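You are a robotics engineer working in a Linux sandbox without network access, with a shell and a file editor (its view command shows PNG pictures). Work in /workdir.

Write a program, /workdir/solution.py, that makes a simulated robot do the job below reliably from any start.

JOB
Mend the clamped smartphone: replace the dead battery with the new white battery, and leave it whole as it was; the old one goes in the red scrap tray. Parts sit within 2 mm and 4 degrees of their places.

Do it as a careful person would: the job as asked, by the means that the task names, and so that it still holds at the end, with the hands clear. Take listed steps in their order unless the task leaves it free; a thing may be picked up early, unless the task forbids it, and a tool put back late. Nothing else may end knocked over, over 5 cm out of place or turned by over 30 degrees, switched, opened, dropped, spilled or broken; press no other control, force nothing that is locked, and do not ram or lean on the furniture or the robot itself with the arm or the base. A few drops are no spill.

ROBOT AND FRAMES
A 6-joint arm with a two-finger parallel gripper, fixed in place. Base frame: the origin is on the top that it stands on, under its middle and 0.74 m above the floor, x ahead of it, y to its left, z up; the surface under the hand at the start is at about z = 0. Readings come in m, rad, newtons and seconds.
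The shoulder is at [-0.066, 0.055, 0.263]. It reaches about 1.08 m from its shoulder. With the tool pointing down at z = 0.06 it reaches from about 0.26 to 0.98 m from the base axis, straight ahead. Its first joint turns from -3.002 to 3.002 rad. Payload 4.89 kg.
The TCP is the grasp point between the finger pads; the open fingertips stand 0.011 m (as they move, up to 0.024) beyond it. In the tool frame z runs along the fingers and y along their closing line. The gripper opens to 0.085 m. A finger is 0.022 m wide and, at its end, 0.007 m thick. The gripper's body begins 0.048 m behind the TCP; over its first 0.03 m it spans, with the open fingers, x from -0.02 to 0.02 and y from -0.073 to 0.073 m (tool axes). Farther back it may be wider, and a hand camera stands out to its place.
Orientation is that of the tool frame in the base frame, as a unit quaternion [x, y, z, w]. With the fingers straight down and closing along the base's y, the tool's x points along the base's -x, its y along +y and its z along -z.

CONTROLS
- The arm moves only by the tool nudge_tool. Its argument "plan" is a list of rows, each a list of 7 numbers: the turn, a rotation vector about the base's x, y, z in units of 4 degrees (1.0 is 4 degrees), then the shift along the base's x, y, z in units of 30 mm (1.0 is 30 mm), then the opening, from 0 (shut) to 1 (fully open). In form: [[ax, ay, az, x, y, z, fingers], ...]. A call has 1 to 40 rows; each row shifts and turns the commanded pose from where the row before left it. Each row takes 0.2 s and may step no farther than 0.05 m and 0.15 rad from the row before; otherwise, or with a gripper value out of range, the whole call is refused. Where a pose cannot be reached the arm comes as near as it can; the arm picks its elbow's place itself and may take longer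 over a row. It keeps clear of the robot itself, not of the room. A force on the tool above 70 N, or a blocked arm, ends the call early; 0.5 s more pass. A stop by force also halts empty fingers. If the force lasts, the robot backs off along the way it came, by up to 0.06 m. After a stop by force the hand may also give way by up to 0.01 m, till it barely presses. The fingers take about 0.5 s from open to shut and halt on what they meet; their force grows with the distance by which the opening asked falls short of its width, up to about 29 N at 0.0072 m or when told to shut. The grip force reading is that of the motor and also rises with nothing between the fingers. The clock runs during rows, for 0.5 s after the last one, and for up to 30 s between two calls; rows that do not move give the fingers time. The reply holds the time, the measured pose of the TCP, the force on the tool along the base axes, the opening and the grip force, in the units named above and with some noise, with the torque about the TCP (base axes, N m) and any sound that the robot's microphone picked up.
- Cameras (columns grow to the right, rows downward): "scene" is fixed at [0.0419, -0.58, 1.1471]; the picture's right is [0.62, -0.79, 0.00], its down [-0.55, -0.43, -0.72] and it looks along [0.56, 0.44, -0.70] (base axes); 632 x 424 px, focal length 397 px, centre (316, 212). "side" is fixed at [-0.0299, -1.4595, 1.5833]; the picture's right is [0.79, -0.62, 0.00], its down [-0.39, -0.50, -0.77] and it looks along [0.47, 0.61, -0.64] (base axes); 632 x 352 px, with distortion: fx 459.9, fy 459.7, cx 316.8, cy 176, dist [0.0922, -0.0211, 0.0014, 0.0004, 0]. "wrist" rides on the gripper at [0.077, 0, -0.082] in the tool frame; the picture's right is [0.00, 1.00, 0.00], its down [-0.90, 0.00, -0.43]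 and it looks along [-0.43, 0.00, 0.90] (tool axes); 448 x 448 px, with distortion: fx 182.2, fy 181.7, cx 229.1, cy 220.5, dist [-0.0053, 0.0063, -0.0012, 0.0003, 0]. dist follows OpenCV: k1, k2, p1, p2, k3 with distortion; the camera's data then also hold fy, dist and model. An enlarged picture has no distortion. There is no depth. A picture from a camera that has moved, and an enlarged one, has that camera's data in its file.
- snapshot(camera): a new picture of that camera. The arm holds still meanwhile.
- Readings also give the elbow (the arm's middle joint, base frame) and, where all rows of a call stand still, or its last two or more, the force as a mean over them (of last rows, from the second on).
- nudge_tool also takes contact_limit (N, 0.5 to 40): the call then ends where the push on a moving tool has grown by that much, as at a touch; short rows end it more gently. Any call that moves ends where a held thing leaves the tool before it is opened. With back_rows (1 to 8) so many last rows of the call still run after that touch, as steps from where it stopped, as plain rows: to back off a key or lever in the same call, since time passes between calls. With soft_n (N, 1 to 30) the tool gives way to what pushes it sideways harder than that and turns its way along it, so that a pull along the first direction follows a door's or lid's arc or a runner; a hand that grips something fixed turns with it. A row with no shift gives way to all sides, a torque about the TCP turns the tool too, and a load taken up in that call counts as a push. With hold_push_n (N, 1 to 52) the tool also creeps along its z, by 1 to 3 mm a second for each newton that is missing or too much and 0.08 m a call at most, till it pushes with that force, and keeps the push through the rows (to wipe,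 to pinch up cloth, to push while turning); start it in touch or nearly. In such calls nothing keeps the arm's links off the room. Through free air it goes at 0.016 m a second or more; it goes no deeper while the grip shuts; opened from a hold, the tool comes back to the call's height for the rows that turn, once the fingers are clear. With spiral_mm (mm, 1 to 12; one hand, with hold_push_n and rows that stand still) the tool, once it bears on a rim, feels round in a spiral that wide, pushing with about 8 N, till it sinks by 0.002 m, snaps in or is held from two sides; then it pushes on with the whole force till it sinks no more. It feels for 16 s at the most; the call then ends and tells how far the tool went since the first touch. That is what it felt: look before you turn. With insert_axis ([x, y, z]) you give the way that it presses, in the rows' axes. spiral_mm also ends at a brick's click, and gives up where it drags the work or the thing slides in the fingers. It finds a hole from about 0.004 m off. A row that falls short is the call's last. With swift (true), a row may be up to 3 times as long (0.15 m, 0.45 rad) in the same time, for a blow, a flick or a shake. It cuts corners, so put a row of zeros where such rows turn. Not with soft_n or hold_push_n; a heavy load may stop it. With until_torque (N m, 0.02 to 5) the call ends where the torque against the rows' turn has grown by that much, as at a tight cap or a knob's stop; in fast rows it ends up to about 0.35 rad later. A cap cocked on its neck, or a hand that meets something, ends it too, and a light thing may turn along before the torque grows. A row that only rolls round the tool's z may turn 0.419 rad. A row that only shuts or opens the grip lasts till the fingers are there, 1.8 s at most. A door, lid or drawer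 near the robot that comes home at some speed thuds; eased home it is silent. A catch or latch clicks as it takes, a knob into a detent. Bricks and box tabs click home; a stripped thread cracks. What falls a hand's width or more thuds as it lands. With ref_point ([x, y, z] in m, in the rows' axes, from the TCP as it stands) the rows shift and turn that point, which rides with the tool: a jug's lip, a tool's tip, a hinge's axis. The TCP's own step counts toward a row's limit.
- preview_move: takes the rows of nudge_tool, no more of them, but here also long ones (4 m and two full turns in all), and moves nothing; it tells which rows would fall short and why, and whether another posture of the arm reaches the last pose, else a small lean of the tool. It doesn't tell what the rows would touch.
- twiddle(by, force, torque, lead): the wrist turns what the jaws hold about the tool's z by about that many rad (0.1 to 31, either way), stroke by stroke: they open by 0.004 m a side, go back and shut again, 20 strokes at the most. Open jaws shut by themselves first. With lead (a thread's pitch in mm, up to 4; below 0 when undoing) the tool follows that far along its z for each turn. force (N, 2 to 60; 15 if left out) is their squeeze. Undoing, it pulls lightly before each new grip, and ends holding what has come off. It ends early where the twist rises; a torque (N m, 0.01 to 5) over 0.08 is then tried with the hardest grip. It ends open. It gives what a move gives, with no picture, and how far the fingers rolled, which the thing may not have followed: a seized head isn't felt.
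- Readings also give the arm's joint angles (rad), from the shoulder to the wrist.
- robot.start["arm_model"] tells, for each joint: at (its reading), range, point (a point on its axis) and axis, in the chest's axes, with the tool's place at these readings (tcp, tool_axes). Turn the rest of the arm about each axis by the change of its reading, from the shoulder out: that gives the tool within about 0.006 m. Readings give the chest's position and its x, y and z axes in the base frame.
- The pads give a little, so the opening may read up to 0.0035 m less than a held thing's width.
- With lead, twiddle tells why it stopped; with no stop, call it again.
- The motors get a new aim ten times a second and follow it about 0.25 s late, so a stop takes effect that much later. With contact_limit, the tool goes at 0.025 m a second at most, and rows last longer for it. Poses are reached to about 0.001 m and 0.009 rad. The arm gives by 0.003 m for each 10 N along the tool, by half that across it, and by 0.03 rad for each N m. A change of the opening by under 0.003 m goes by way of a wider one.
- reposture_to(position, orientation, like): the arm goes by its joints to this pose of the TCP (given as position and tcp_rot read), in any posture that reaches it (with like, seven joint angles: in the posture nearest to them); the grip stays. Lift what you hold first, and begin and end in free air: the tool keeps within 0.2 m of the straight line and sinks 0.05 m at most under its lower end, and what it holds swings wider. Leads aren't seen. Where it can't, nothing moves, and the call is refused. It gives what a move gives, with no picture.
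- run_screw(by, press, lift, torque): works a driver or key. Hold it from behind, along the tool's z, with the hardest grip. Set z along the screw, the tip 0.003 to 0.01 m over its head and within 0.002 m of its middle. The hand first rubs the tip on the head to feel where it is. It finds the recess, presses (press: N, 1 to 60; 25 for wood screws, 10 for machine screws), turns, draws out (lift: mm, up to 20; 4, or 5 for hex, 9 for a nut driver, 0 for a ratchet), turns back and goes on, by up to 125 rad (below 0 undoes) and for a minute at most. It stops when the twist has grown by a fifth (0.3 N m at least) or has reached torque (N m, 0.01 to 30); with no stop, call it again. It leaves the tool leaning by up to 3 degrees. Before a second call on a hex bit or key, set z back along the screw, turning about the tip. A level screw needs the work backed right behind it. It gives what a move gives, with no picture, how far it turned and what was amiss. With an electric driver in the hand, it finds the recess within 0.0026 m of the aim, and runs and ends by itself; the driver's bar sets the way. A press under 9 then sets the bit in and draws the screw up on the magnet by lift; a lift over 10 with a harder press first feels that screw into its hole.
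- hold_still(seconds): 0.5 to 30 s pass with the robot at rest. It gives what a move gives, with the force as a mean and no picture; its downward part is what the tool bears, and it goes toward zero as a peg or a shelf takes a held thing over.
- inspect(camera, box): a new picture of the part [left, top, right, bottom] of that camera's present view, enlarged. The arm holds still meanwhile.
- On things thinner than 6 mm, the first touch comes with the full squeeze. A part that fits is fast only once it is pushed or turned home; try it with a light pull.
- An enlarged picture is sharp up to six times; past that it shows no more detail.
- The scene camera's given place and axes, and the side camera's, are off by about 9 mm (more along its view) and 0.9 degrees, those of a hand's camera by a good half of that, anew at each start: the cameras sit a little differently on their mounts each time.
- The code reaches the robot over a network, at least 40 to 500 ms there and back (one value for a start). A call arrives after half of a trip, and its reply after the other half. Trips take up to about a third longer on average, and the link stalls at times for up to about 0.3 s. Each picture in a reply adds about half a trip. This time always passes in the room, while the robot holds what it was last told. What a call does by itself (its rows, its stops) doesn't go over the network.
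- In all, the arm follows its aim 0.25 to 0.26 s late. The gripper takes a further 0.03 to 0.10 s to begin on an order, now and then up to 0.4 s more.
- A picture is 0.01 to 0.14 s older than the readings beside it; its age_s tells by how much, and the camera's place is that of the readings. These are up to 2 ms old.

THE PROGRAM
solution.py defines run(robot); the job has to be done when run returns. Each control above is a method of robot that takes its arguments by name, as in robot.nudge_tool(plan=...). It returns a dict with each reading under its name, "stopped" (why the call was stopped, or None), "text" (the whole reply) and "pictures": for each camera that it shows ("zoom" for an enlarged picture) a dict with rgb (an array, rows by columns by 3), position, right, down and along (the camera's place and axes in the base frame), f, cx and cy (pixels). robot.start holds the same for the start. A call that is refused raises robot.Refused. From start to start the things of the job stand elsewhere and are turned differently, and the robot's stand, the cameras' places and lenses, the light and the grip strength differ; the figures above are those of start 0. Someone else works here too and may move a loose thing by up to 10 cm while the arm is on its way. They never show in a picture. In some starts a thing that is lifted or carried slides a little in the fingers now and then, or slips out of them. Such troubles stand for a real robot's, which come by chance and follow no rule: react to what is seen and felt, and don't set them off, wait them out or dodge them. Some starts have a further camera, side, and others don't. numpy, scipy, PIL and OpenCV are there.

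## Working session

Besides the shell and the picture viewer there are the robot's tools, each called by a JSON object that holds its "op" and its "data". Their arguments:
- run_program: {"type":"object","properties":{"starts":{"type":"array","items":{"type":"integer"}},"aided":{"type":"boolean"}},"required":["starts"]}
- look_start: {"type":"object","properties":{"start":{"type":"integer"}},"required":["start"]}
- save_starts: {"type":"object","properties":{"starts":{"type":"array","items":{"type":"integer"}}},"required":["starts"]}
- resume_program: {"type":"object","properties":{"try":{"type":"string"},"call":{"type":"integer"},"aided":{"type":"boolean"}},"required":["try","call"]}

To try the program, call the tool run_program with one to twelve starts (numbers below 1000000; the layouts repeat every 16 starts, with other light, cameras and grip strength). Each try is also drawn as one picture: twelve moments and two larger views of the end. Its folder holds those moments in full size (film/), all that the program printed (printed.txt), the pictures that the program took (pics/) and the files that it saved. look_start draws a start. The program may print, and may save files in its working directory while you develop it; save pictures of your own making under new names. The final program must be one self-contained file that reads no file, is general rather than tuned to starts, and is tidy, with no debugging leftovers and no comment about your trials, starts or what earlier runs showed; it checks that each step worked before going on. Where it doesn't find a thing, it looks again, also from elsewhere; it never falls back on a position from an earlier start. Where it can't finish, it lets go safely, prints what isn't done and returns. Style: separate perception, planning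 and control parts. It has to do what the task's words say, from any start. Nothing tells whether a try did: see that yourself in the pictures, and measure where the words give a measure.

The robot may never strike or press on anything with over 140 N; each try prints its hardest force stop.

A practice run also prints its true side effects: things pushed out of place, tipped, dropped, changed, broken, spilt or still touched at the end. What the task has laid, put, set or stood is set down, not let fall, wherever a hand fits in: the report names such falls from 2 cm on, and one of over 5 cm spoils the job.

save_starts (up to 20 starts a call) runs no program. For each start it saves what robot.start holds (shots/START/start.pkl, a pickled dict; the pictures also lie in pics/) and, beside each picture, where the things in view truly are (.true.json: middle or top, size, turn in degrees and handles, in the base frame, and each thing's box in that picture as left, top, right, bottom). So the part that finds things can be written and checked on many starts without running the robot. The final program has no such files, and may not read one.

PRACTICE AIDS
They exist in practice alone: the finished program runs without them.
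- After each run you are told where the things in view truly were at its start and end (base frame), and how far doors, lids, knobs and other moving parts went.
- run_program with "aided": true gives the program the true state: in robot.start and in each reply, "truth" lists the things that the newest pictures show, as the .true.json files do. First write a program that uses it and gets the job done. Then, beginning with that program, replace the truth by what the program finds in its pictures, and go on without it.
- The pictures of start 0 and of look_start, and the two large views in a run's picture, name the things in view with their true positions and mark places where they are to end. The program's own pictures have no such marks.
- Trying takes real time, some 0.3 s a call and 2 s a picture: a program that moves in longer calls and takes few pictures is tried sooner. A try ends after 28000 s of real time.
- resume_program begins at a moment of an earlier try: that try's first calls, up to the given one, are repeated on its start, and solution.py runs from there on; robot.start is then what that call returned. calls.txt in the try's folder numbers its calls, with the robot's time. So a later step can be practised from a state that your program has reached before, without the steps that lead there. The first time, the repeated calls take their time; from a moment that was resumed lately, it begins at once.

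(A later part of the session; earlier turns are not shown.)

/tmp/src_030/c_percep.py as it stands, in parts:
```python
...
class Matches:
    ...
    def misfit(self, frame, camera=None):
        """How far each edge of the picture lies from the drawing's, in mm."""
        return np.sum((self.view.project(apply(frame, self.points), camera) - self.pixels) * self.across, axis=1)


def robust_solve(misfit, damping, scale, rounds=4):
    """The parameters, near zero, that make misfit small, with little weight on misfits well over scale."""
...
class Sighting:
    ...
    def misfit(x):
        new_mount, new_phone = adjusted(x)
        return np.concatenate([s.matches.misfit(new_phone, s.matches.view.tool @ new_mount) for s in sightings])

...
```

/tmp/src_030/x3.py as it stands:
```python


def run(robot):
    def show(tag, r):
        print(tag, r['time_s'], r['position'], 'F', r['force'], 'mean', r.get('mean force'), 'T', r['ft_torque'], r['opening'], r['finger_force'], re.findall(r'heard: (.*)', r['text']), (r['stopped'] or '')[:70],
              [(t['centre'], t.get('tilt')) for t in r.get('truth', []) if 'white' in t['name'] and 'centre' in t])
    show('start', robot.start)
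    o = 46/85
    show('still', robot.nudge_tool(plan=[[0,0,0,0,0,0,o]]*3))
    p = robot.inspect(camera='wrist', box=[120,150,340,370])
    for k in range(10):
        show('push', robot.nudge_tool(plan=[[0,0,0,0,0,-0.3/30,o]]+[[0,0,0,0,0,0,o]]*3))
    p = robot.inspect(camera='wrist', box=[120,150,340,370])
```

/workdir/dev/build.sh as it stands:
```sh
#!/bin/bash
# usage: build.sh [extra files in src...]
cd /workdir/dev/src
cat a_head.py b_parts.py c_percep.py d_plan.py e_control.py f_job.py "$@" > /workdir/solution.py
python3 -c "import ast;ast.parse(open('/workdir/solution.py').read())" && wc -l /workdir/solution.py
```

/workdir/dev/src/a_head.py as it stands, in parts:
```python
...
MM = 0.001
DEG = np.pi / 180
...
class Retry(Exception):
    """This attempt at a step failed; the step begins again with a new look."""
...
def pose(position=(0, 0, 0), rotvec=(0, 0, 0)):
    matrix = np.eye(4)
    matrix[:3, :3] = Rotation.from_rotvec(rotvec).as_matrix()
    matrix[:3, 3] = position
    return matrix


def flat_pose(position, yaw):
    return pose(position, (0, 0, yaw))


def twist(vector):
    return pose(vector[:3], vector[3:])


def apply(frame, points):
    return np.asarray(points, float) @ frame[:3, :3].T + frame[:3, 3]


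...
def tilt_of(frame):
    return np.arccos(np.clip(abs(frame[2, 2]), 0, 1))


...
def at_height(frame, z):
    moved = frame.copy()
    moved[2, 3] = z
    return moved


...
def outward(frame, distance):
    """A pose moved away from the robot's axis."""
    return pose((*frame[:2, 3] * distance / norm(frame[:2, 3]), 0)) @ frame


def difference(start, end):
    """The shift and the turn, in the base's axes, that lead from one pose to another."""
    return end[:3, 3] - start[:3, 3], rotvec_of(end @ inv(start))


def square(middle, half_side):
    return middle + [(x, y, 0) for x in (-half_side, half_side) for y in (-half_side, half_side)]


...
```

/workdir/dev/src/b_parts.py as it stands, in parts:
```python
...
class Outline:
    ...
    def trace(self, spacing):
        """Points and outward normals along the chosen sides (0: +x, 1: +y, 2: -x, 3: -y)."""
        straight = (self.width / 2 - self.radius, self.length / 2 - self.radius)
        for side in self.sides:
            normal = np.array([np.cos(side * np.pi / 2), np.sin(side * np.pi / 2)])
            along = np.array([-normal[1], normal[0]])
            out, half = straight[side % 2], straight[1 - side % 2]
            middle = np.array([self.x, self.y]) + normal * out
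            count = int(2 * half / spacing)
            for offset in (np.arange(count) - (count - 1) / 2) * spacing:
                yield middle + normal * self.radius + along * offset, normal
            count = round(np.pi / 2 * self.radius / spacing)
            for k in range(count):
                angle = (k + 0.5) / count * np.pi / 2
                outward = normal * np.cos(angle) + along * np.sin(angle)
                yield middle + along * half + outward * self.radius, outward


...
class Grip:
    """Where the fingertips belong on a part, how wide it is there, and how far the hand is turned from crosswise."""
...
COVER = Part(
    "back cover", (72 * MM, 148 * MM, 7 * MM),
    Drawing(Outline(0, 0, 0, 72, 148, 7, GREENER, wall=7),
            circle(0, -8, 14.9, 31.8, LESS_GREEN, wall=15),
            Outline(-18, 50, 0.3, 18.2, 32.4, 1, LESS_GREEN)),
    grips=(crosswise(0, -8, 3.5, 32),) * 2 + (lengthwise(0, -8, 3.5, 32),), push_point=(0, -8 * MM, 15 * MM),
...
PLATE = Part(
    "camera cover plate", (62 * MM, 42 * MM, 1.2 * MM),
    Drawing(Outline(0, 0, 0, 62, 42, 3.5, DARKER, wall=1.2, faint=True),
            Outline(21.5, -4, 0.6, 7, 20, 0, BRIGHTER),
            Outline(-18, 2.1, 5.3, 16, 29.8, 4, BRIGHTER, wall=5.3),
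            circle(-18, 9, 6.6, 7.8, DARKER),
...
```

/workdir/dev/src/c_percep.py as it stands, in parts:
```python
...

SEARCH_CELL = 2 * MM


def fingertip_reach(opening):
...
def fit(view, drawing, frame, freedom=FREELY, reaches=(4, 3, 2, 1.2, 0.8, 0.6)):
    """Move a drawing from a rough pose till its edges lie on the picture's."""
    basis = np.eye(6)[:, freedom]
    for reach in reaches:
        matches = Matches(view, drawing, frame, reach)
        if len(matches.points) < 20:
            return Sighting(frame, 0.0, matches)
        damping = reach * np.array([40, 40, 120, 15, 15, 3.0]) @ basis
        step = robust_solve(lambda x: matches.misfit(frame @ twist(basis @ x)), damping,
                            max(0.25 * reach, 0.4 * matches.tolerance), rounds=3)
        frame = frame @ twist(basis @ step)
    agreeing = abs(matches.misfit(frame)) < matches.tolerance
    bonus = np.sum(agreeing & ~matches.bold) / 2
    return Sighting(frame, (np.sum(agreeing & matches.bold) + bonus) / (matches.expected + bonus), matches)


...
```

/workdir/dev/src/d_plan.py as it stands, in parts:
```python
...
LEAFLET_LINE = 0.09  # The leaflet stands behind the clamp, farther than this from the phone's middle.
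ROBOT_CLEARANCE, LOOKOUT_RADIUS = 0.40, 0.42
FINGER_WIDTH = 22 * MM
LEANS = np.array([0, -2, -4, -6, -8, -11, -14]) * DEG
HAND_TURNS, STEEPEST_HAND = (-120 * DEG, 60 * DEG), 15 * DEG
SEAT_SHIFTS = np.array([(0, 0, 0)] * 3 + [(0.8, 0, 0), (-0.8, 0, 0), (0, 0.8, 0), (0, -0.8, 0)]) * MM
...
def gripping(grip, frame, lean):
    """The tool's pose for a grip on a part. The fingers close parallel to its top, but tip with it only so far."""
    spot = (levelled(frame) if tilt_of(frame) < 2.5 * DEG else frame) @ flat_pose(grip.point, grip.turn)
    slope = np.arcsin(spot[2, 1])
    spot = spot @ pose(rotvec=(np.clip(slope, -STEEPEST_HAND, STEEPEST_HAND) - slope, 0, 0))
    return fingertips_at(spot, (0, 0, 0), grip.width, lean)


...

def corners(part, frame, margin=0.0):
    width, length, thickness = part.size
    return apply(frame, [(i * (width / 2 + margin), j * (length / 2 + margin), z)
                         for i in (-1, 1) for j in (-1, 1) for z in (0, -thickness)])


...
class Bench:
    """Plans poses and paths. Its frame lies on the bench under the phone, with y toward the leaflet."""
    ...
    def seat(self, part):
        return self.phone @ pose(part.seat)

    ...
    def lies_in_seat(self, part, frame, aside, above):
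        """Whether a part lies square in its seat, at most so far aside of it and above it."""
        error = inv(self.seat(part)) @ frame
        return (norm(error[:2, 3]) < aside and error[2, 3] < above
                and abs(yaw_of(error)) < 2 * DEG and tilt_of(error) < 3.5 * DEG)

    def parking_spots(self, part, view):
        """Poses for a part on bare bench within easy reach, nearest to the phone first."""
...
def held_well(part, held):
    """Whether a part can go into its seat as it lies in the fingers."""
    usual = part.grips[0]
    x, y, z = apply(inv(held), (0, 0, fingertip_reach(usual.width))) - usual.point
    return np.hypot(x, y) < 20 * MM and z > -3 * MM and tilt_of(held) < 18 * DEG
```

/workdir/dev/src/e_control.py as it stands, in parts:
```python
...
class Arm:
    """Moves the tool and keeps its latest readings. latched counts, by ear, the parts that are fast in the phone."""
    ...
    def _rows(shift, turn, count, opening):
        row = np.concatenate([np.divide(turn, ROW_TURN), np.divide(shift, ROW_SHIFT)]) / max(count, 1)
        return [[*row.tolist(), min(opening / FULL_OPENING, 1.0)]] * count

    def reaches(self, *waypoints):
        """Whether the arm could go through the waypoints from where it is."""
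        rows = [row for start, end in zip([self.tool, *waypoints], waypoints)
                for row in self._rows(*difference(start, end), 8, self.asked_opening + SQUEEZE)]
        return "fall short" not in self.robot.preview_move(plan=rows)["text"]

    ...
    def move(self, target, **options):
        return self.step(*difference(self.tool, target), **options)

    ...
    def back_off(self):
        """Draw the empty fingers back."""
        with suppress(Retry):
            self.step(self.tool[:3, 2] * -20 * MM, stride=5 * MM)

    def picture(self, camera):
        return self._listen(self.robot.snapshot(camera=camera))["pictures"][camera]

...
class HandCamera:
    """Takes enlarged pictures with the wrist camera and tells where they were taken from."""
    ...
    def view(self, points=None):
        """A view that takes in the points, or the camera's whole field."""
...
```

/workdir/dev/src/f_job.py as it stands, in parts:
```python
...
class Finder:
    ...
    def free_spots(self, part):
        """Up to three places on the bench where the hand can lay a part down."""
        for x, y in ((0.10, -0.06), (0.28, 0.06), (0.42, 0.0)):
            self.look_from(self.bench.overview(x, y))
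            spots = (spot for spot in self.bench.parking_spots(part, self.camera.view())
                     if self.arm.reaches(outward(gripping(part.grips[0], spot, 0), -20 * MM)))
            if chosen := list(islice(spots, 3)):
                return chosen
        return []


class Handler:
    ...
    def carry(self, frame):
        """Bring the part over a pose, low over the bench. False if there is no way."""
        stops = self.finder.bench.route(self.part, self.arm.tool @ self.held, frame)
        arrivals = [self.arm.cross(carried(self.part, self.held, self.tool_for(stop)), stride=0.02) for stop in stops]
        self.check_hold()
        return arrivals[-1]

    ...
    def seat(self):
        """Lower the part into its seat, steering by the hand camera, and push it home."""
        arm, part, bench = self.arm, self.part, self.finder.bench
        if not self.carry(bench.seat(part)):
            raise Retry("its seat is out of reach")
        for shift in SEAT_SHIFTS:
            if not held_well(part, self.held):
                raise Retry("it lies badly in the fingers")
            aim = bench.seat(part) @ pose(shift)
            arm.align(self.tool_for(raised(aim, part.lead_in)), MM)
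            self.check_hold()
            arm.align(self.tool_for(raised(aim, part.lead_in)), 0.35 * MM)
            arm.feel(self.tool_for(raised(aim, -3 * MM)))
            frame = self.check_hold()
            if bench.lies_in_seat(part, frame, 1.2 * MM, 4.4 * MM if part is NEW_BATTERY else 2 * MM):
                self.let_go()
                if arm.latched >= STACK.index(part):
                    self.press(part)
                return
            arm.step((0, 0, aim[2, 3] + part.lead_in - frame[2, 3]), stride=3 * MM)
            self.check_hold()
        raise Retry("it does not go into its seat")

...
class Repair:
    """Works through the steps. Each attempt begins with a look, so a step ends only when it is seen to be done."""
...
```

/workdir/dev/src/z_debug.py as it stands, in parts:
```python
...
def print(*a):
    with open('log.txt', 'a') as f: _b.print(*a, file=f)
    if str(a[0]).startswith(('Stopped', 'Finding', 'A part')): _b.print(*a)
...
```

```bash
cd /workdir; grep -n -E "seat back|feel short|sight back|Trouble" runs/048_start181/log.txt | cut -c1-170 | tail -75
```

```text
6:    sight back cover: v6 q 0.95 [-0.08  0.8  30.16] yaw 0.09 tilt [-0.27  0.04] 
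7:    sight back cover: v7 q 0.95 [ 0.46  1.39 30.22] yaw 0.04 tilt [-0.4  -0.07] 
8:    sight back cover: v8 q 0.96 [ 2.01 -2.16 30.31] yaw 0.06 tilt [-0.   -0.08] 
9:    sight back cover: v9 q 0.91 [ 0.56  1.28 30.25] yaw -0.01 tilt [-0.32  0.04] 
12:    sight back cover: v10 q 0.94 [-0.1   0.01 31.69] yaw -0.02 tilt [-0.18  0.02] 
21:    sight back cover: v11 q 0.94 [-0.22 -0.09 31.93] yaw -0.05 tilt [-0.25  0.09] 
22:    feel short -0.2 lateral [ 0.17 -0.25] F [ 0.18  0.22 -0.29]
28:    sight back cover: v12 q 0.94 [-0.36  0.16 48.67] yaw -0.05 tilt [-0.32  0.09] 
31:    sight back cover: v13 q 0.92 [440.84  -1.12  47.89] yaw -0.05 tilt [0.05 4.52] 
34:    feel short 4.2 lateral [-0.47 -0.35] F [-0.2  0.5 -0.5]
37:    sight back cover: v14 q 0.93 [442.08   0.74   7.09] yaw 0.00 tilt [-0.03  0.16] 
53:    feel short -0.2 lateral [-0.63 -0.53] F [-0.13  0.01  0.07]
63:    feel short 4.1 lateral [-0.12 -0.86] F [0.  0.1 0.8]
84:    feel short -0.3 lateral [-0.83  0.16] F [ 0.19 -0.34 -0.06]
97:    feel short 5.0 lateral [-0.04  0.27] F [-0.2  1.   0.4]
118:    feel short 0.0 lateral [-0.66 -1.04] F [ 0.12 -0.05  0.1 ]
130:    feel short 4.1 lateral [0.35 0.66] F [ 0.2 -0.3  0. ]
140:    feel short 6.2 lateral [ 0.27 -0.13] F [ 0.2  0.2 -0.2]
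153:    feel short -0.1 lateral [0.72 0.79] F [-0.27 -0.06  0.03]
164:    feel short 3.8 lateral [0.62 0.22] F [ 0.7 -0.2  1.2]
171:    feel short 5.1 lateral [ 1.25 -0.11] F [-0.2 -0.1  0.5]
185:    feel short 0.4 lateral [-0.78  0.81] F [ 0.02  0.08 -0.25]
198:    feel short 4.0 lateral [ 0.08 -0.1 ] F [-0.2  1.3  0.1]
205:    feel short 5.2 lateral [ 0.35 -0.31] F [-0.4 -0.4  2.1]
210:    sight back cover: v54 q 0.92 [441.95   1.04   6.9 ] yaw 0.01 tilt [-0.08  0.12] 
219:    sight back cover: v55 q 0.94 [441.96   1.03   6.75] yaw -0.01 tilt [-0.13  0.14] 
220:    feel short 0.1 lateral [-1.33  1.44] F [ 0.22 -0.19 -0.09]
223:    sight back cover: v56 q 0.94 [440.7    1.2   48.52] yaw -0.17 tilt [-0.13  0.14] 
227:    sight back cover: v58 q 0.87 [-1.94 -0.76 48.4 ] yaw -0.16 tilt [0.21 4.29] 
229:    sight back cover: v59 q 0.90 [ 0.24  0.28 39.92] yaw -0.08 tilt [-0.  -0.1] 
232:    feel short 6.9 lateral [ 0.26 -0.81] F [0.4 0.1 0.1]
234:    sight back cover: v61 q 0.82 [ 0.71 -0.92 36.04] yaw 0.25 tilt [0.31 0.08] 
237:    sight back cover: v63 q 0.79 [ 0.4  -0.53 39.56] yaw 0.29 tilt [0.33 0.09] 
239:    sight back cover: v64 q 0.90 [ 0.03  0.19 39.87] yaw -0.08 tilt [ 0.08 -0.05] 
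242:    feel short 6.3 lateral [-0.45 -0.75] F [-0.3 -0.3  0.4]
244:    sight back cover: v66 q 0.83 [ 0.68  0.21 35.3 ] yaw -0.07 tilt [ 0.13 -0.03] 
246:    sight back cover: v67 q 0.90 [ 0.03  0.74 39.6 ] yaw -0.09 tilt [-0.02 -0.05] 
248:    sight back cover: v68 q 0.91 [ 0.04  0.76 39.59] yaw -0.09 tilt [-0.01 -0.04] 
251:    feel short 6.1 lateral [-0.82 -0.5 ] F [-0.9 -0.2  0.1]
252:    sight back cover: v69 q 0.93 [ 0.5   0.6  35.09] yaw -0.04 tilt [0.08 0.  ] 
254:    sight back cover: v70 q 0.87 [ 1.23 -0.12 39.57] yaw -0.08 tilt [ 0.02 -0.01] 
256:    sight back cover: v71 q 0.86 [ 1.22 -0.11 39.57] yaw -0.08 tilt [ 0.03 -0.01] 
259:    feel short 8.0 lateral [-0.35 -0.71] F [-0.1  0.7  0.5]
261:    sight back cover: v73 q 0.81 [ 1.66 -0.13 36.96] yaw 0.29 tilt [-0.32  0.26] 
263:    sight back cover: v74 q 0.92 [ 2.18  0.73 39.34] yaw 0.31 tilt [-0.34  0.29] 
265:    sight back cover: v75 q 0.88 [ 1.3  -0.27 40.22] yaw 0.26 tilt [-0.35  0.32] 
267:    feel short 6.3 lateral [-0.8  -1.46] F [ 0.02  0.18 -0.16]
268:    sight back cover: v76 q 0.90 [ 0.66  0.51 35.4 ] yaw -0.14 tilt [ 0.06 -0.09] 
270:    sight back cover: v77 q 0.89 [ 0.7   0.38 40.17] yaw -0.24 tilt [-0.   -0.06] 
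272:    sight back cover: v78 q 0.90 [ 0.7   0.38 40.17] yaw -0.24 tilt [-0.01 -0.06] 
274:    feel short 6.3 lateral [-0.67 -0.95] F [-0.1   1.76  0.63]
275:    sight back cover: v79 q 0.91 [ 0.82  1.19 35.32] yaw 0.16 tilt [0.14 0.39] 
277:    sight back cover: v80 q 0.91 [ 1.21  1.62 38.89] yaw -0.25 tilt [0.09 0.37] 
279:    sight back cover: v81 q 0.93 [ 0.71  1.18 39.71] yaw -0.27 tilt [0.05 0.37] 
281:    feel short 7.5 lateral [-0.99 -1.61] F [0.4  1.36 0.33]
283:    sight back cover: v83 q 0.85 [ 1.49 -0.59 36.75] yaw -0.14 tilt [ 0.18 -0.16] 
286:    sight back cover: v85 q 0.80 [ 1.76 -0.25 40.14] yaw -0.21 tilt [ 0.1  -0.13] 
288:Trouble with the back cover: it does not go into its seat.
291:    sight back cover: v86 q 0.91 [443.61  -0.34  50.14] yaw -1.12 tilt [0.79 0.51] 
294:    feel short 4.0 lateral [-1.13  0.19] F [-0.4 -0.4  0.2]
297:    sight back cover: v87 q 0.93 [441.8    1.98   7.47] yaw 0.00 tilt [0.04 0.14] 
306:    sight back cover: v88 q 0.94 [441.82   2.16   6.66] yaw -0.01 tilt [-0.14  0.12] 
307:    feel short -0.3 lateral [-0.92 -1.01] F [ 0.03 -0.01 -0.06]
310:    sight back cover: v89 q 0.95 [443.18   1.7   49.71] yaw 0.02 tilt [-0.37  0.19] 
313:    sight back cover: v90 q 0.95 [-2.03  0.98 49.03] yaw 0.01 tilt [-0.08  0.07] 
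315:    sight back cover: v91 q 0.95 [ 0.77 -0.14 40.47] yaw 0.03 tilt [0.07 0.05] 
318:    feel short 6.5 lateral [-0.28  0.02] F [-0.1  0.7 -0.5]
319:    sight back cover: v92 q 0.88 [ 0.07  0.69 35.4 ] yaw -0.27 tilt [-0.02 -0.01] 
321:    sight back cover: v93 q 0.94 [ 0.25  0.36 39.39] yaw -0.28 tilt [-0.08  0.01] 
323:    sight back cover: v94 q 0.94 [ 0.27  0.36 39.38] yaw -0.28 tilt [-0.02  0.01] 
326:    feel short 4.3 lateral [1.07 0.08] F [ 0.5 -0.3  1.5]
327:    sight back cover: v95 q 0.98 [ 0.03 -0.62 33.5 ] yaw -0.07 tilt [-0.37 -1.27] 
331:    sight back cover: v96 q 0.94 [ 0.11 -0.04 33.17] yaw -0.02 tilt [-0.27  0.05] 
335:    feel short 6.4 lateral [-0.18 -0.23] F [-0.1 -0.4  0.1]
337:    sight back cover: v97 q 0.93 [-0.29  0.14 32.01] yaw 0.01 tilt [-0.14  0.01] 
```

```bash
cd /workdir/dev/src; python3 - <<'EOF'
import re
def sub(fn, old, new):
    s = open(fn).read()
    assert s.count(old) == 1, (fn, old, s.count(old))
    open(fn, 'w').write(s.replace(old, new))

sub('e_control.py', '''        """Draw the empty fingers back."""
        with suppress(Retry):
            self.step(self.tool[:3, 2] * -20 * MM, stride=5 * MM)
''', '''        """Draw the empty fingers back, and go on if the robot stops for the thing that they have left."""
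        target = self.tool @ pose((0, 0, -20 * MM))
        for _ in range(3):
            with suppress(Retry):
                self.move(target, stride=5 * MM)
                return
''')
sub('d_plan.py', 'LEANS = np.array([0, -2, -4, -6, -8, -11, -14]) * DEG', 'LEANS = np.array([0, -2, -4, -6, -8, -11, -14, -18, -22, -26]) * DEG')
sub('c_percep.py', '''        step = robust_solve(lambda x: matches.misfit(frame @ twist(basis @ x)), damping,
''', '''        weight = np.where(matches.bold, 1, FAINT_WEIGHT)
        step = robust_solve(lambda x: weight * matches.misfit(frame @ twist(basis @ x)), damping,
''')
sub('c_percep.py', 'SEARCH_CELL = 2 * MM\n', 'SEARCH_CELL = 2 * MM\nFAINT_WEIGHT = 0.35\n')
sub('d_plan.py', 'tilt_of(error) < 3.5 * DEG', 'tilt_of(error) < 3.8 * DEG')
sub('b_parts.py', '''                outward = normal * np.cos(angle) + along * np.sin(angle)
                yield middle + along * half + outward * self.radius, outward
''', '''                radial = normal * np.cos(angle) + along * np.sin(angle)
                yield middle + along * half + radial * self.radius, radial
''')
sub('f_job.py', '''            spots = (spot for spot in self.bench.parking_spots(part, self.camera.view())
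                     if self.arm.reaches(outward(gripping(part.grips[0], spot, 0), -20 * MM)))
''', '''            spots = (spot for spot in self.bench.parking_spots(part, self.camera.view())
                     if self.arm.reaches(*around(gripping(part.grips[0], spot, 0), SPARE_REACH)))
''')
sub('d_plan.py', '''def corners(part, frame, margin=0.0):''', '''def around(frame, distance):
    """A pose shifted to the four corners of a level square."""
    return [pose(shift) @ frame for shift in square(np.zeros(3), distance)]


def corners(part, frame, margin=0.0):''')
sub('d_plan.py', 'ROBOT_CLEARANCE, LOOKOUT_RADIUS = 0.40, 0.42', 'ROBOT_CLEARANCE, LOOKOUT_RADIUS, SPARE_REACH = 0.40, 0.42, 0.035')
sub('f_job.py', '''        if not self.carry(bench.seat(part)):
            raise Retry("its seat is out of reach")
        for shift in SEAT_SHIFTS:
            if not held_well(part, self.held):
                raise Retry("it lies badly in the fingers")
            aim = bench.seat(part) @ pose(shift)
''', '''        if held_well(part, self.held) and not self.carry(bench.seat(part)):
            raise Retry("its seat is out of reach")
        drift = np.zeros(3)
        for shift in SEAT_SHIFTS:
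            if not held_well(part, self.held):
                raise Retry("it lies badly in the fingers")
            aim = bench.seat(part) @ pose(shift - drift)
''')
sub('f_job.py', '''            arm.step((0, 0, aim[2, 3] + part.lead_in - frame[2, 3]), stride=3 * MM)
''', '''            drift[:2] = np.clip((drift[:2] + apply(inv(aim), frame[:3, 3])[:2]) / 2, -MM, MM)
            arm.step((0, 0, aim[2, 3] + part.lead_in - frame[2, 3]), stride=3 * MM)
''')
EOF
cd ..; ./build.sh z_debug.py; sed -n 170,186p /workdir/runs/048_start190/log.txt | cut -c1-200; sed -n 260,270p /workdir/runs/048_start190/calls.txt | cut -c1-200
```

```text
1292 /workdir/solution.py
    sight camera cover plate: v52 q 0.99 [  80.66 -149.      1.08] yaw 0.58 tilt [0.03 0.04] 
  pick camera cover plate t=317.4 call=266 cpu=18
    grip [-18.   2.   1.] 0 misses 1
    unreachable ['[ 132.95 -128.84   26.3 ] yaw 0.00 tilt ']
    unreachable ['[ 108.87 -212.45   26.3 ] yaw 0.00 tilt ']
    unreachable ['[ 180.84 -208.89   26.3 ] yaw 0.00 tilt ']
    unreachable ['[ 252.83 -212.91   26.3 ] yaw 0.00 tilt ']
    spots [array([131., -68.]), array([287.,  36.])]
    unreachable ['[  95.47 -143.8   100.  ] yaw 0.58 tilt ', '[  55.68 -147.9    23.18] yaw 0.58 tilt ']
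    unreachable ['[  95.45 -142.87  100.  ] yaw 0.58 tilt ', '[  55.67 -147.08   23.17] yaw 0.58 tilt ']
    unreachable ['[  95.43 -141.94  100.  ] yaw 0.58 tilt ', '[  55.67 -146.26   23.19] yaw 0.58 tilt ']
    unreachable ['[  95.41 -141.02  100.  ] yaw 0.58 tilt ', '[  55.66 -145.44   23.5 ] yaw 0.58 tilt ']
    unreachable ['[  95.4 -140.1  100. ] yaw 0.58 tilt [-0', '[  55.65 -144.62   23.78] yaw 0.58 tilt ']
    unreachable ['[  95.37 -138.73  100.  ] yaw 0.58 tilt ', '[  55.64 -143.4    24.14] yaw 0.58 tilt ']
    unreachable ['[  95.34 -137.37  100.  ] yaw 0.58 tilt ', '[  55.63 -142.2    24.43] yaw 0.58 tilt ']
    lean -14.0
      [330.1] [  62.93 -137.92   64.8 ] yaw 0.43 tilt [-0.16 14.1 ] F [-1.2 -0.5 -0.3] T [0.0, -0.02, -0.04] o 0.0304   SHORT
260 314.3 s preview_move
261 314.6 s preview_move
262 314.9 s preview_move
263 315.2 s preview_move
264 315.4 s preview_move
265 317.4 s nudge_tool
266 317.7 s inspect
267 318.2 s preview_move
268 320.7 s nudge_tool
269 321.0 s inspect
270 321.4 s preview_move
```

```bash
cd /workdir/dev/src; cat x3.py; grep -n "calib" /workdir/runs/048_start190/log.txt | cut -c1-200
```

```text
def run(robot):
    def show(tag, r):
        print(tag, r['time_s'], r['position'], 'F', r['force'], r['opening'], re.findall(r'heard.*', r['text']), (r['stopped'] or '')[:50],
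              [(t['centre'], t.get('tilt')) for t in r.get('truth', []) if 'back cover' in t['name'] and 'centre' in t])
    show('start', robot.start)
    o = 22/85
    up = lambda n: [[0,0,0,0,0,1/30,o]]*n
    down = lambda n: [[0,0,0,0,0,-1/30,o]]*n
    rest = [[0,0,0,0,0,0,o]]*3
    show('close', robot.nudge_tool(plan=rest))
    up = lambda n: [[0,0,0,0,0,2/30,o]]*n
    down = lambda n: [[0,0,0,0,0,-2/30,o]]*n
    show('up', robot.nudge_tool(plan=up(2)+rest))
    for k in range(2):
        show('down, up', robot.nudge_tool(plan=down(3)+rest+up(6)+rest+down(3)+rest))
    show('down, up, down', robot.nudge_tool(plan=down(3)+rest+up(6)+rest+down(6)+rest))
    show('up, down', robot.nudge_tool(plan=up(6)+rest+down(6)+rest))
19:  calib 7 mount [0.38 1.75 6.65] [-0.49 -0.32 -0.23] phone [ 179.99 -253.9    32.  ] -89.97 misfit 0.07 
```

```bash
cd /workdir/dev/src; cat > x5.py <<'EOF'


def run(robot):
    arm = Arm(robot)
    bench = Bench(flat_pose((0.17999, -0.2539, 0.032), -89.97 * DEG))
    print(arm.tool[:3, 3])
    r = None
    for loc in ((80.7, -149), (60, -100), (100, -200)):
        frame = bench.frame @ flat_pose((loc[0] * MM, loc[1] * MM, 1.2 * MM), 0.01)
        for turn in (0, -90, 90):
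            grip = Grip((-0.018, 0.002, 0.001), 0.016 if turn == 0 else 0.03, turn * DEG)
            out = []
            for lean in (0, -8, -14, -22, -30, 14, 26):
                t = gripping(grip, frame, lean * DEG)
                rows = [row for s, e in ((arm.tool, outward(at_height(t, 0.1), 0.06)), (outward(at_height(t, 0.1), 0.06), t)) for row in arm._rows(*difference(s, e), 8, 0.04)]
                txt = robot.preview_move(plan=rows)['text']
                out.append('-' if 'fall short' in txt else 'ok')
                if lean == 0 and turn == 0: print(txt[:400])
            print(loc, np.round(t[:2, 3], 3), turn, out)
EOF
cd ..; ./build.sh x5.py
```

```text
1254 /workdir/solution.py
```

{"op": "resume_program", "data": {"try": "048_start190", "call": 266}}

```text
start 190: the program ran to its end; ended at 332 s after 63 calls; force stops 0; side effects: none; picture: runs/049_start190/film.png
truly, at the start (base frame, m): white battery middle [0.219, -0.409, 0.017], turned -105.0 degrees; camera cover plate middle [0.228, -0.254, 0.032], turned -90.0 degrees; green back cover middle [0.18, -0.254, 0.036], turned -90.0 degrees; red scrap tray top [0.084, -0.546, 0.003], turned -90.0 degrees; leaflet middle [0.44, -0.169, 0.133], turned -88.0 degrees; battery rest middle [0.213, -0.407, 0.007], turned -105.0 degrees
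truly, at the end (base frame, m): white battery middle [0.175, -0.254, 0.028], turned -90.0 degrees; camera cover plate middle [0.031, -0.335, 0.003], turned -89.0 degrees; green back cover middle [0.181, -0.679, 0.011], turned -90.0 degrees; dead battery middle [0.083, -0.547, 0.007], turned -90.0 degrees; red scrap tray top [0.084, -0.546, 0.003], turned -90.0 degrees; red scrap tray middle [0.084, -0.546, 0.012], turned -90.0 degrees; battery rest middle [0.213, -0.407, 0.007], turned -105.0 degrees; steel tweezers middle [0.455, -0.674, 0.002], turned -70.0 degrees
[ 0.0825 -0.4526  0.0984]
would fall short: row 5, 6, 7, 8, 9, 10, 11, 12, 13, 14, 15, 16 (row 5: the arm would meet the robot's body; short by 0.005 m and 0.0 rad; no clear posture reaches the last pose from here; it does with the tool turned by [0.0, 0.524, 0.0] rad about the base axes)
(80.7, -149) [ 0.022 -0.317] 0 ['-', '-', '-', 'ok', 'ok', '-', '-']
(80.7, -149) [ 0.033 -0.306] -90 ['-', '-', '-', '-', '-', '-', '-']
(80.7, -149) [ 0.033 -0.327] 90 ['-', '-', '-', '-', '-', '-', '-']
would fall short: row 8, 9, 10, 11, 12, 13, 14, 15, 16 (row 8: the arm would meet the robot's body; short by 0.006 m and 0.0 rad; no clear posture reaches the last pose from here; it does with the tool turned by [0.0, 0.262, 0.0] rad about the base axes)
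(60, -100) [ 0.071 -0.296] 0 ['-', 'ok', 'ok', 'ok', 'ok', '-', '-']
(60, -100) [ 0.082 -0.286] -90 ['-', '-', '-', 'ok', 'ok', '-', '-']
(60, -100) [ 0.082 -0.306] 90 ['-', '-', '-', '-', '-', '-', '-']
would fall short: row 5, 6, 7, 8, 9, 10, 11, 12, 13, 14, 15, 16 (row 5: the arm would meet the robot's body; short by 0.014 m and 0.0 rad; no clear posture reaches the last pose from here; it does with the tool turned by [0.367, 0.384, 0.0] rad about the base axes)
(100, -200) [-0.029 -0.336] 0 ['-', '-', '-', '-', 'ok', '-', '-']
(100, -200) [-0.018 -0.326] -90 ['-', '-', '-', '-', '-', '-', '-']
(100, -200) [-0.018 -0.346] 90 ['-', '-', '-', '-', '-', '-', '-']
```

```bash
cd /workdir/dev/src; sed -i 's/-14, -18, -22, -26\]) \* DEG/-14, -18, -22, -26, -30]) * DEG/' d_plan.py; cat > x6.py <<'EOF'


def _prep(self):
    f = self.finder
    f.bench = Bench(flat_pose((0.17999, -0.2539, 0.032), -89.97 * DEG))
    f.camera.mount = f.camera.mount @ pose(np.array([0.38, 1.75, 6.65]) * MM, np.array([-0.49, -0.32, -0.23]) * DEG)
    f.places = {PLATE: f.bench.frame @ flat_pose((0.0807, -0.149, 0.0012), 0.01), COVER: f.bench.frame @ flat_pose((0.425, 0.001, 0.007), 0)}
    self.steps = self.steps[4:]
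    self.arm.latched = 1
Repair.prepare = _prep
_init = HandCamera.__init__
def _hc(self, arm):
    arm.robot.start.setdefault('pictures', {})
    if 'wrist' not in arm.robot.start['pictures']:
        arm.robot.start['pictures']['wrist'] = arm.picture('wrist')
    _init(self, arm)
HandCamera.__init__ = _hc
EOF
cd ..; ./build.sh z_debug.py x6.py
```

```text
1309 /workdir/solution.py
```

{"op": "resume_program", "data": {"try": "048_start190", "call": 265}}

```text
start 190: the program ran to its end; ended at 520 s after 176 calls; force stops 0; side effects: none; picture: runs/050_start190/film.png
truly, at the start (base frame, m): white battery middle [0.219, -0.409, 0.017], turned -105.0 degrees; camera cover plate middle [0.228, -0.254, 0.032], turned -90.0 degrees; green back cover middle [0.18, -0.254, 0.036], turned -90.0 degrees; red scrap tray top [0.084, -0.546, 0.003], turned -90.0 degrees; leaflet middle [0.44, -0.169, 0.133], turned -88.0 degrees; battery rest middle [0.213, -0.407, 0.007], turned -105.0 degrees
truly, at the end (base frame, m): white battery middle [0.175, -0.254, 0.028], turned -90.0 degrees; camera cover plate middle [0.228, -0.254, 0.032], turned -90.0 degrees; green back cover middle [0.18, -0.254, 0.036], turned -90.0 degrees; dead battery middle [0.083, -0.547, 0.007], turned -90.0 degrees; red scrap tray top [0.084, -0.546, 0.003], turned -90.0 degrees; battery rest middle [0.213, -0.407, 0.007], turned -105.0 degrees; red scrap tray middle [0.084, -0.546, 0.012], turned -90.0 degrees; leaflet middle [0.44, -0.169, 0.133], turned -88.0 degrees
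```

```bash
cd /workdir; grep -v unreachable runs/050_start190/log.txt | cut -c1-170 | head -70
```

```text
  locate camera cover plate t=312.4 call=1 cpu=1
    sight camera cover plate: v1 q 0.99 [  80.76 -148.58    1.03] yaw 0.56 tilt [-0.06  0.04] 
  pick camera cover plate t=318.2 call=16 cpu=1
    grip [-18.   2.   1.] 0 misses 0
    spots [array([289.,  36.])]
    lean -18.0
    sight camera cover plate: v2 q 0.96 [  80.54 -148.15    1.  ] yaw 0.49 tilt [-0.19  0.07] 
    feel short -0.2 lateral [ 0.22 -0.37] F [-0.06 -0.15 -0.15]
    fingers 13 -> 14.7 ff 4.6 F [0.03 0.09 0.74] z 27.7
    fingers 6 -> 14.7 ff 19.7 F [0.01 0.53 0.12] z 27.7
    sight camera cover plate: v3 q 0.95 [  79.95 -148.27   42.55] yaw 0.23 tilt [-0.81 -0.14] 
    held [0.3  7.08 2.28] [-17.76   0.5    0.35] ff 20.2
  seat  t=346.6 call=45 cpu=2
    sight camera cover plate: v4 q 0.95 [ 0.99 48.47 42.67] yaw -0.24 tilt [-0.32  0.19] 
    held [0.36 6.89 2.46] [-17.58   0.63   0.38] ff 19.6
    sight camera cover plate: v5 q 0.97 [ 0.31 48.58 33.96] yaw -0.12 tilt [-1.28 -0.86] 
    held [0.83 6.93 3.1 ] [-18.22   1.83   0.94] ff 20.2
      [359.9] [-17.87  57.32  58.  ] yaw 0.90 tilt [ 1.56 18.  ] F [-0.2 -0.6  0.1] T [-0.02, 0.02, 0.02] o 0.0147  stopped in row 7: the force on the tool changed by as 
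    feel short 2.4 lateral [0.36 0.78] F [-0.2 -0.6  0.1]
    sight camera cover plate: v6 q 0.96 [-0.6  48.25 30.47] yaw 0.22 tilt [-0.16  0.17] 
    held [0.84 7.05 2.51] [-18.08   1.85   0.68] ff 19.8
    fingers 25 -> 24.9 ff 0.0 F [ 0.2  -0.03  0.3 ] z 58.0
  press camera cover plate t=365.7 call=58 cpu=2
    sight camera cover plate: v7 q 0.96 [ 0.39 48.55 31.15] yaw -2.70 tilt [-0.26  0.03] 
Trouble with the camera cover plate: it did not sink into its seat.
  recover  t=365.7 call=59 cpu=2
    fingers 30 -> 30.1 ff 0.0 F [0.03 0.   0.03] z 77.2
  locate camera cover plate t=369.7 call=61 cpu=2
    sight camera cover plate: v8 q 0.94 [ 0.57 48.59 31.42] yaw -2.80 tilt [-0.92 -0.73] 
  pick camera cover plate t=372.1 call=64 cpu=2
    grip [-18.   2.   1.] 0 misses 0
    spots [array([287.,  36.])]
    sight camera cover plate: v9 q 1.00 [ 0.18 48.23 31.55] yaw -2.53 tilt [0.19 0.05] 
    feel short -0.1 lateral [0.03 0.46] F [-0.23  0.17 -0.07]
    fingers 13 -> 14.8 ff 4.1 F [ 0.1  -0.2   0.19] z 56.6
    fingers 6 -> 14.8 ff 20.1 F [-0.14 -0.04  0.09] z 56.6
    sight camera cover plate: v10 q 1.00 [-0.23 48.37 43.26] yaw -2.38 tilt [-0.11 -0.01] 
    held [ 0.22 -0.29  0.07] [0.21 0.19 0.13] ff 20.1
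  seat  t=400.6 call=89 cpu=2
    sight camera cover plate: v11 q 1.00 [-0.52 48.35 42.86] yaw 0.05 tilt [-0.08 -0.15] 
    held [ 0.18 -0.25  0.06] [0.11 0.16 0.05] ff 20.4
    sight camera cover plate: v12 q 1.00 [ 0.17 47.61 34.36] yaw -0.24 tilt [-0.44 -0.15] 
    held [ 0.34 -0.3   0.17] [0.07 0.52 0.33] ff 20.2
      [411.7] [-17.37  50.02  56.5 ] yaw 0.43 tilt [ 0.8  -0.23] F [0.1 0.4 1.2] T [-0.03, 0.0, -0.04] o 0.0148  stopped in row 7: the force on the tool changed by as muc
    feel short 3.8 lateral [-0.32 -0.25] F [0.1 0.4 1.2]
    sight camera cover plate: v13 q 1.00 [ 0.25 48.43 31.29] yaw 0.52 tilt [0.11 0.02] 
    held [ 0.34 -0.26  0.07] [ 0.24  0.59 -0.09] ff 19.9
    fingers 25 -> 24.7 ff 0.2 F [ 0.06 -0.05  0.11] z 56.4
  press camera cover plate t=417.3 call=102 cpu=3
    sight camera cover plate: v14 q 0.99 [ 0.04 48.55 31.45] yaw 0.46 tilt [0.01 0.12] 
      [424.4] [ 4.63 48.01 54.8 ] yaw 0.08 tilt [0.11 0.  ] F [ 0.5 -0.4  0.6] T [0.0, -0.01, 0.04] o 0.0041 ['snap'] stopped in row 16: the force on the tool changed by 
    feel short 5.3 lateral [-0.01 -0.63] F [ 0.5 -0.4  0.6]
  locate camera cover plate t=426.6 call=107 cpu=3
    sight camera cover plate: v15 q 0.94 [ 0.16 48.68 30.16] yaw 0.19 tilt [-1.05 -1.05] 
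Done: fit the camera cover plate.
  locate back cover t=429.6 call=111 cpu=3
    sight back cover: v16 q 0.92 [425.62   1.02   6.31] yaw -0.03 tilt [-0.18  0.08] 
  pick back cover t=434.0 call=114 cpu=3
    grip [ 0.  -8.   3.5] 0 misses 0
    spots [array([531.,  -0.]), array([531., -72.])]
    lean -2.0
    sight back cover: v17 q 0.94 [425.25   1.56   6.35] yaw -0.05 tilt [-0.15  0.04] 
    feel short 0.2 lateral [-0.71 -0.45] F [ 0.33 -0.23 -0.05]
    fingers 29 -> 30.7 ff 3.9 F [-0.17 -0.07  0.  ] z 32.8
    fingers 22 -> 30.7 ff 21.1 F [-0.15  0.11  0.13] z 32.6
    sight back cover: v18 q 0.95 [425.35   1.07  49.18] yaw -0.07 tilt [-0.15  0.05] 
    held [ 0.12  1.89 -0.99] [-1.9   0.21  0.04] ff 21.2
  seat  t=466.5 call=140 cpu=3
    sight back cover: v19 q 0.93 [ 2.27 -2.15 49.91] yaw -2.89 tilt [-3.08  3.27] 
    held [ 0.52  1.62 -1.51] [1.25 3.21 2.92] ff 20.6
```

```bash
cd /workdir/dev; ./build.sh z_debug.py
```

```text
1292 /workdir/solution.py
```

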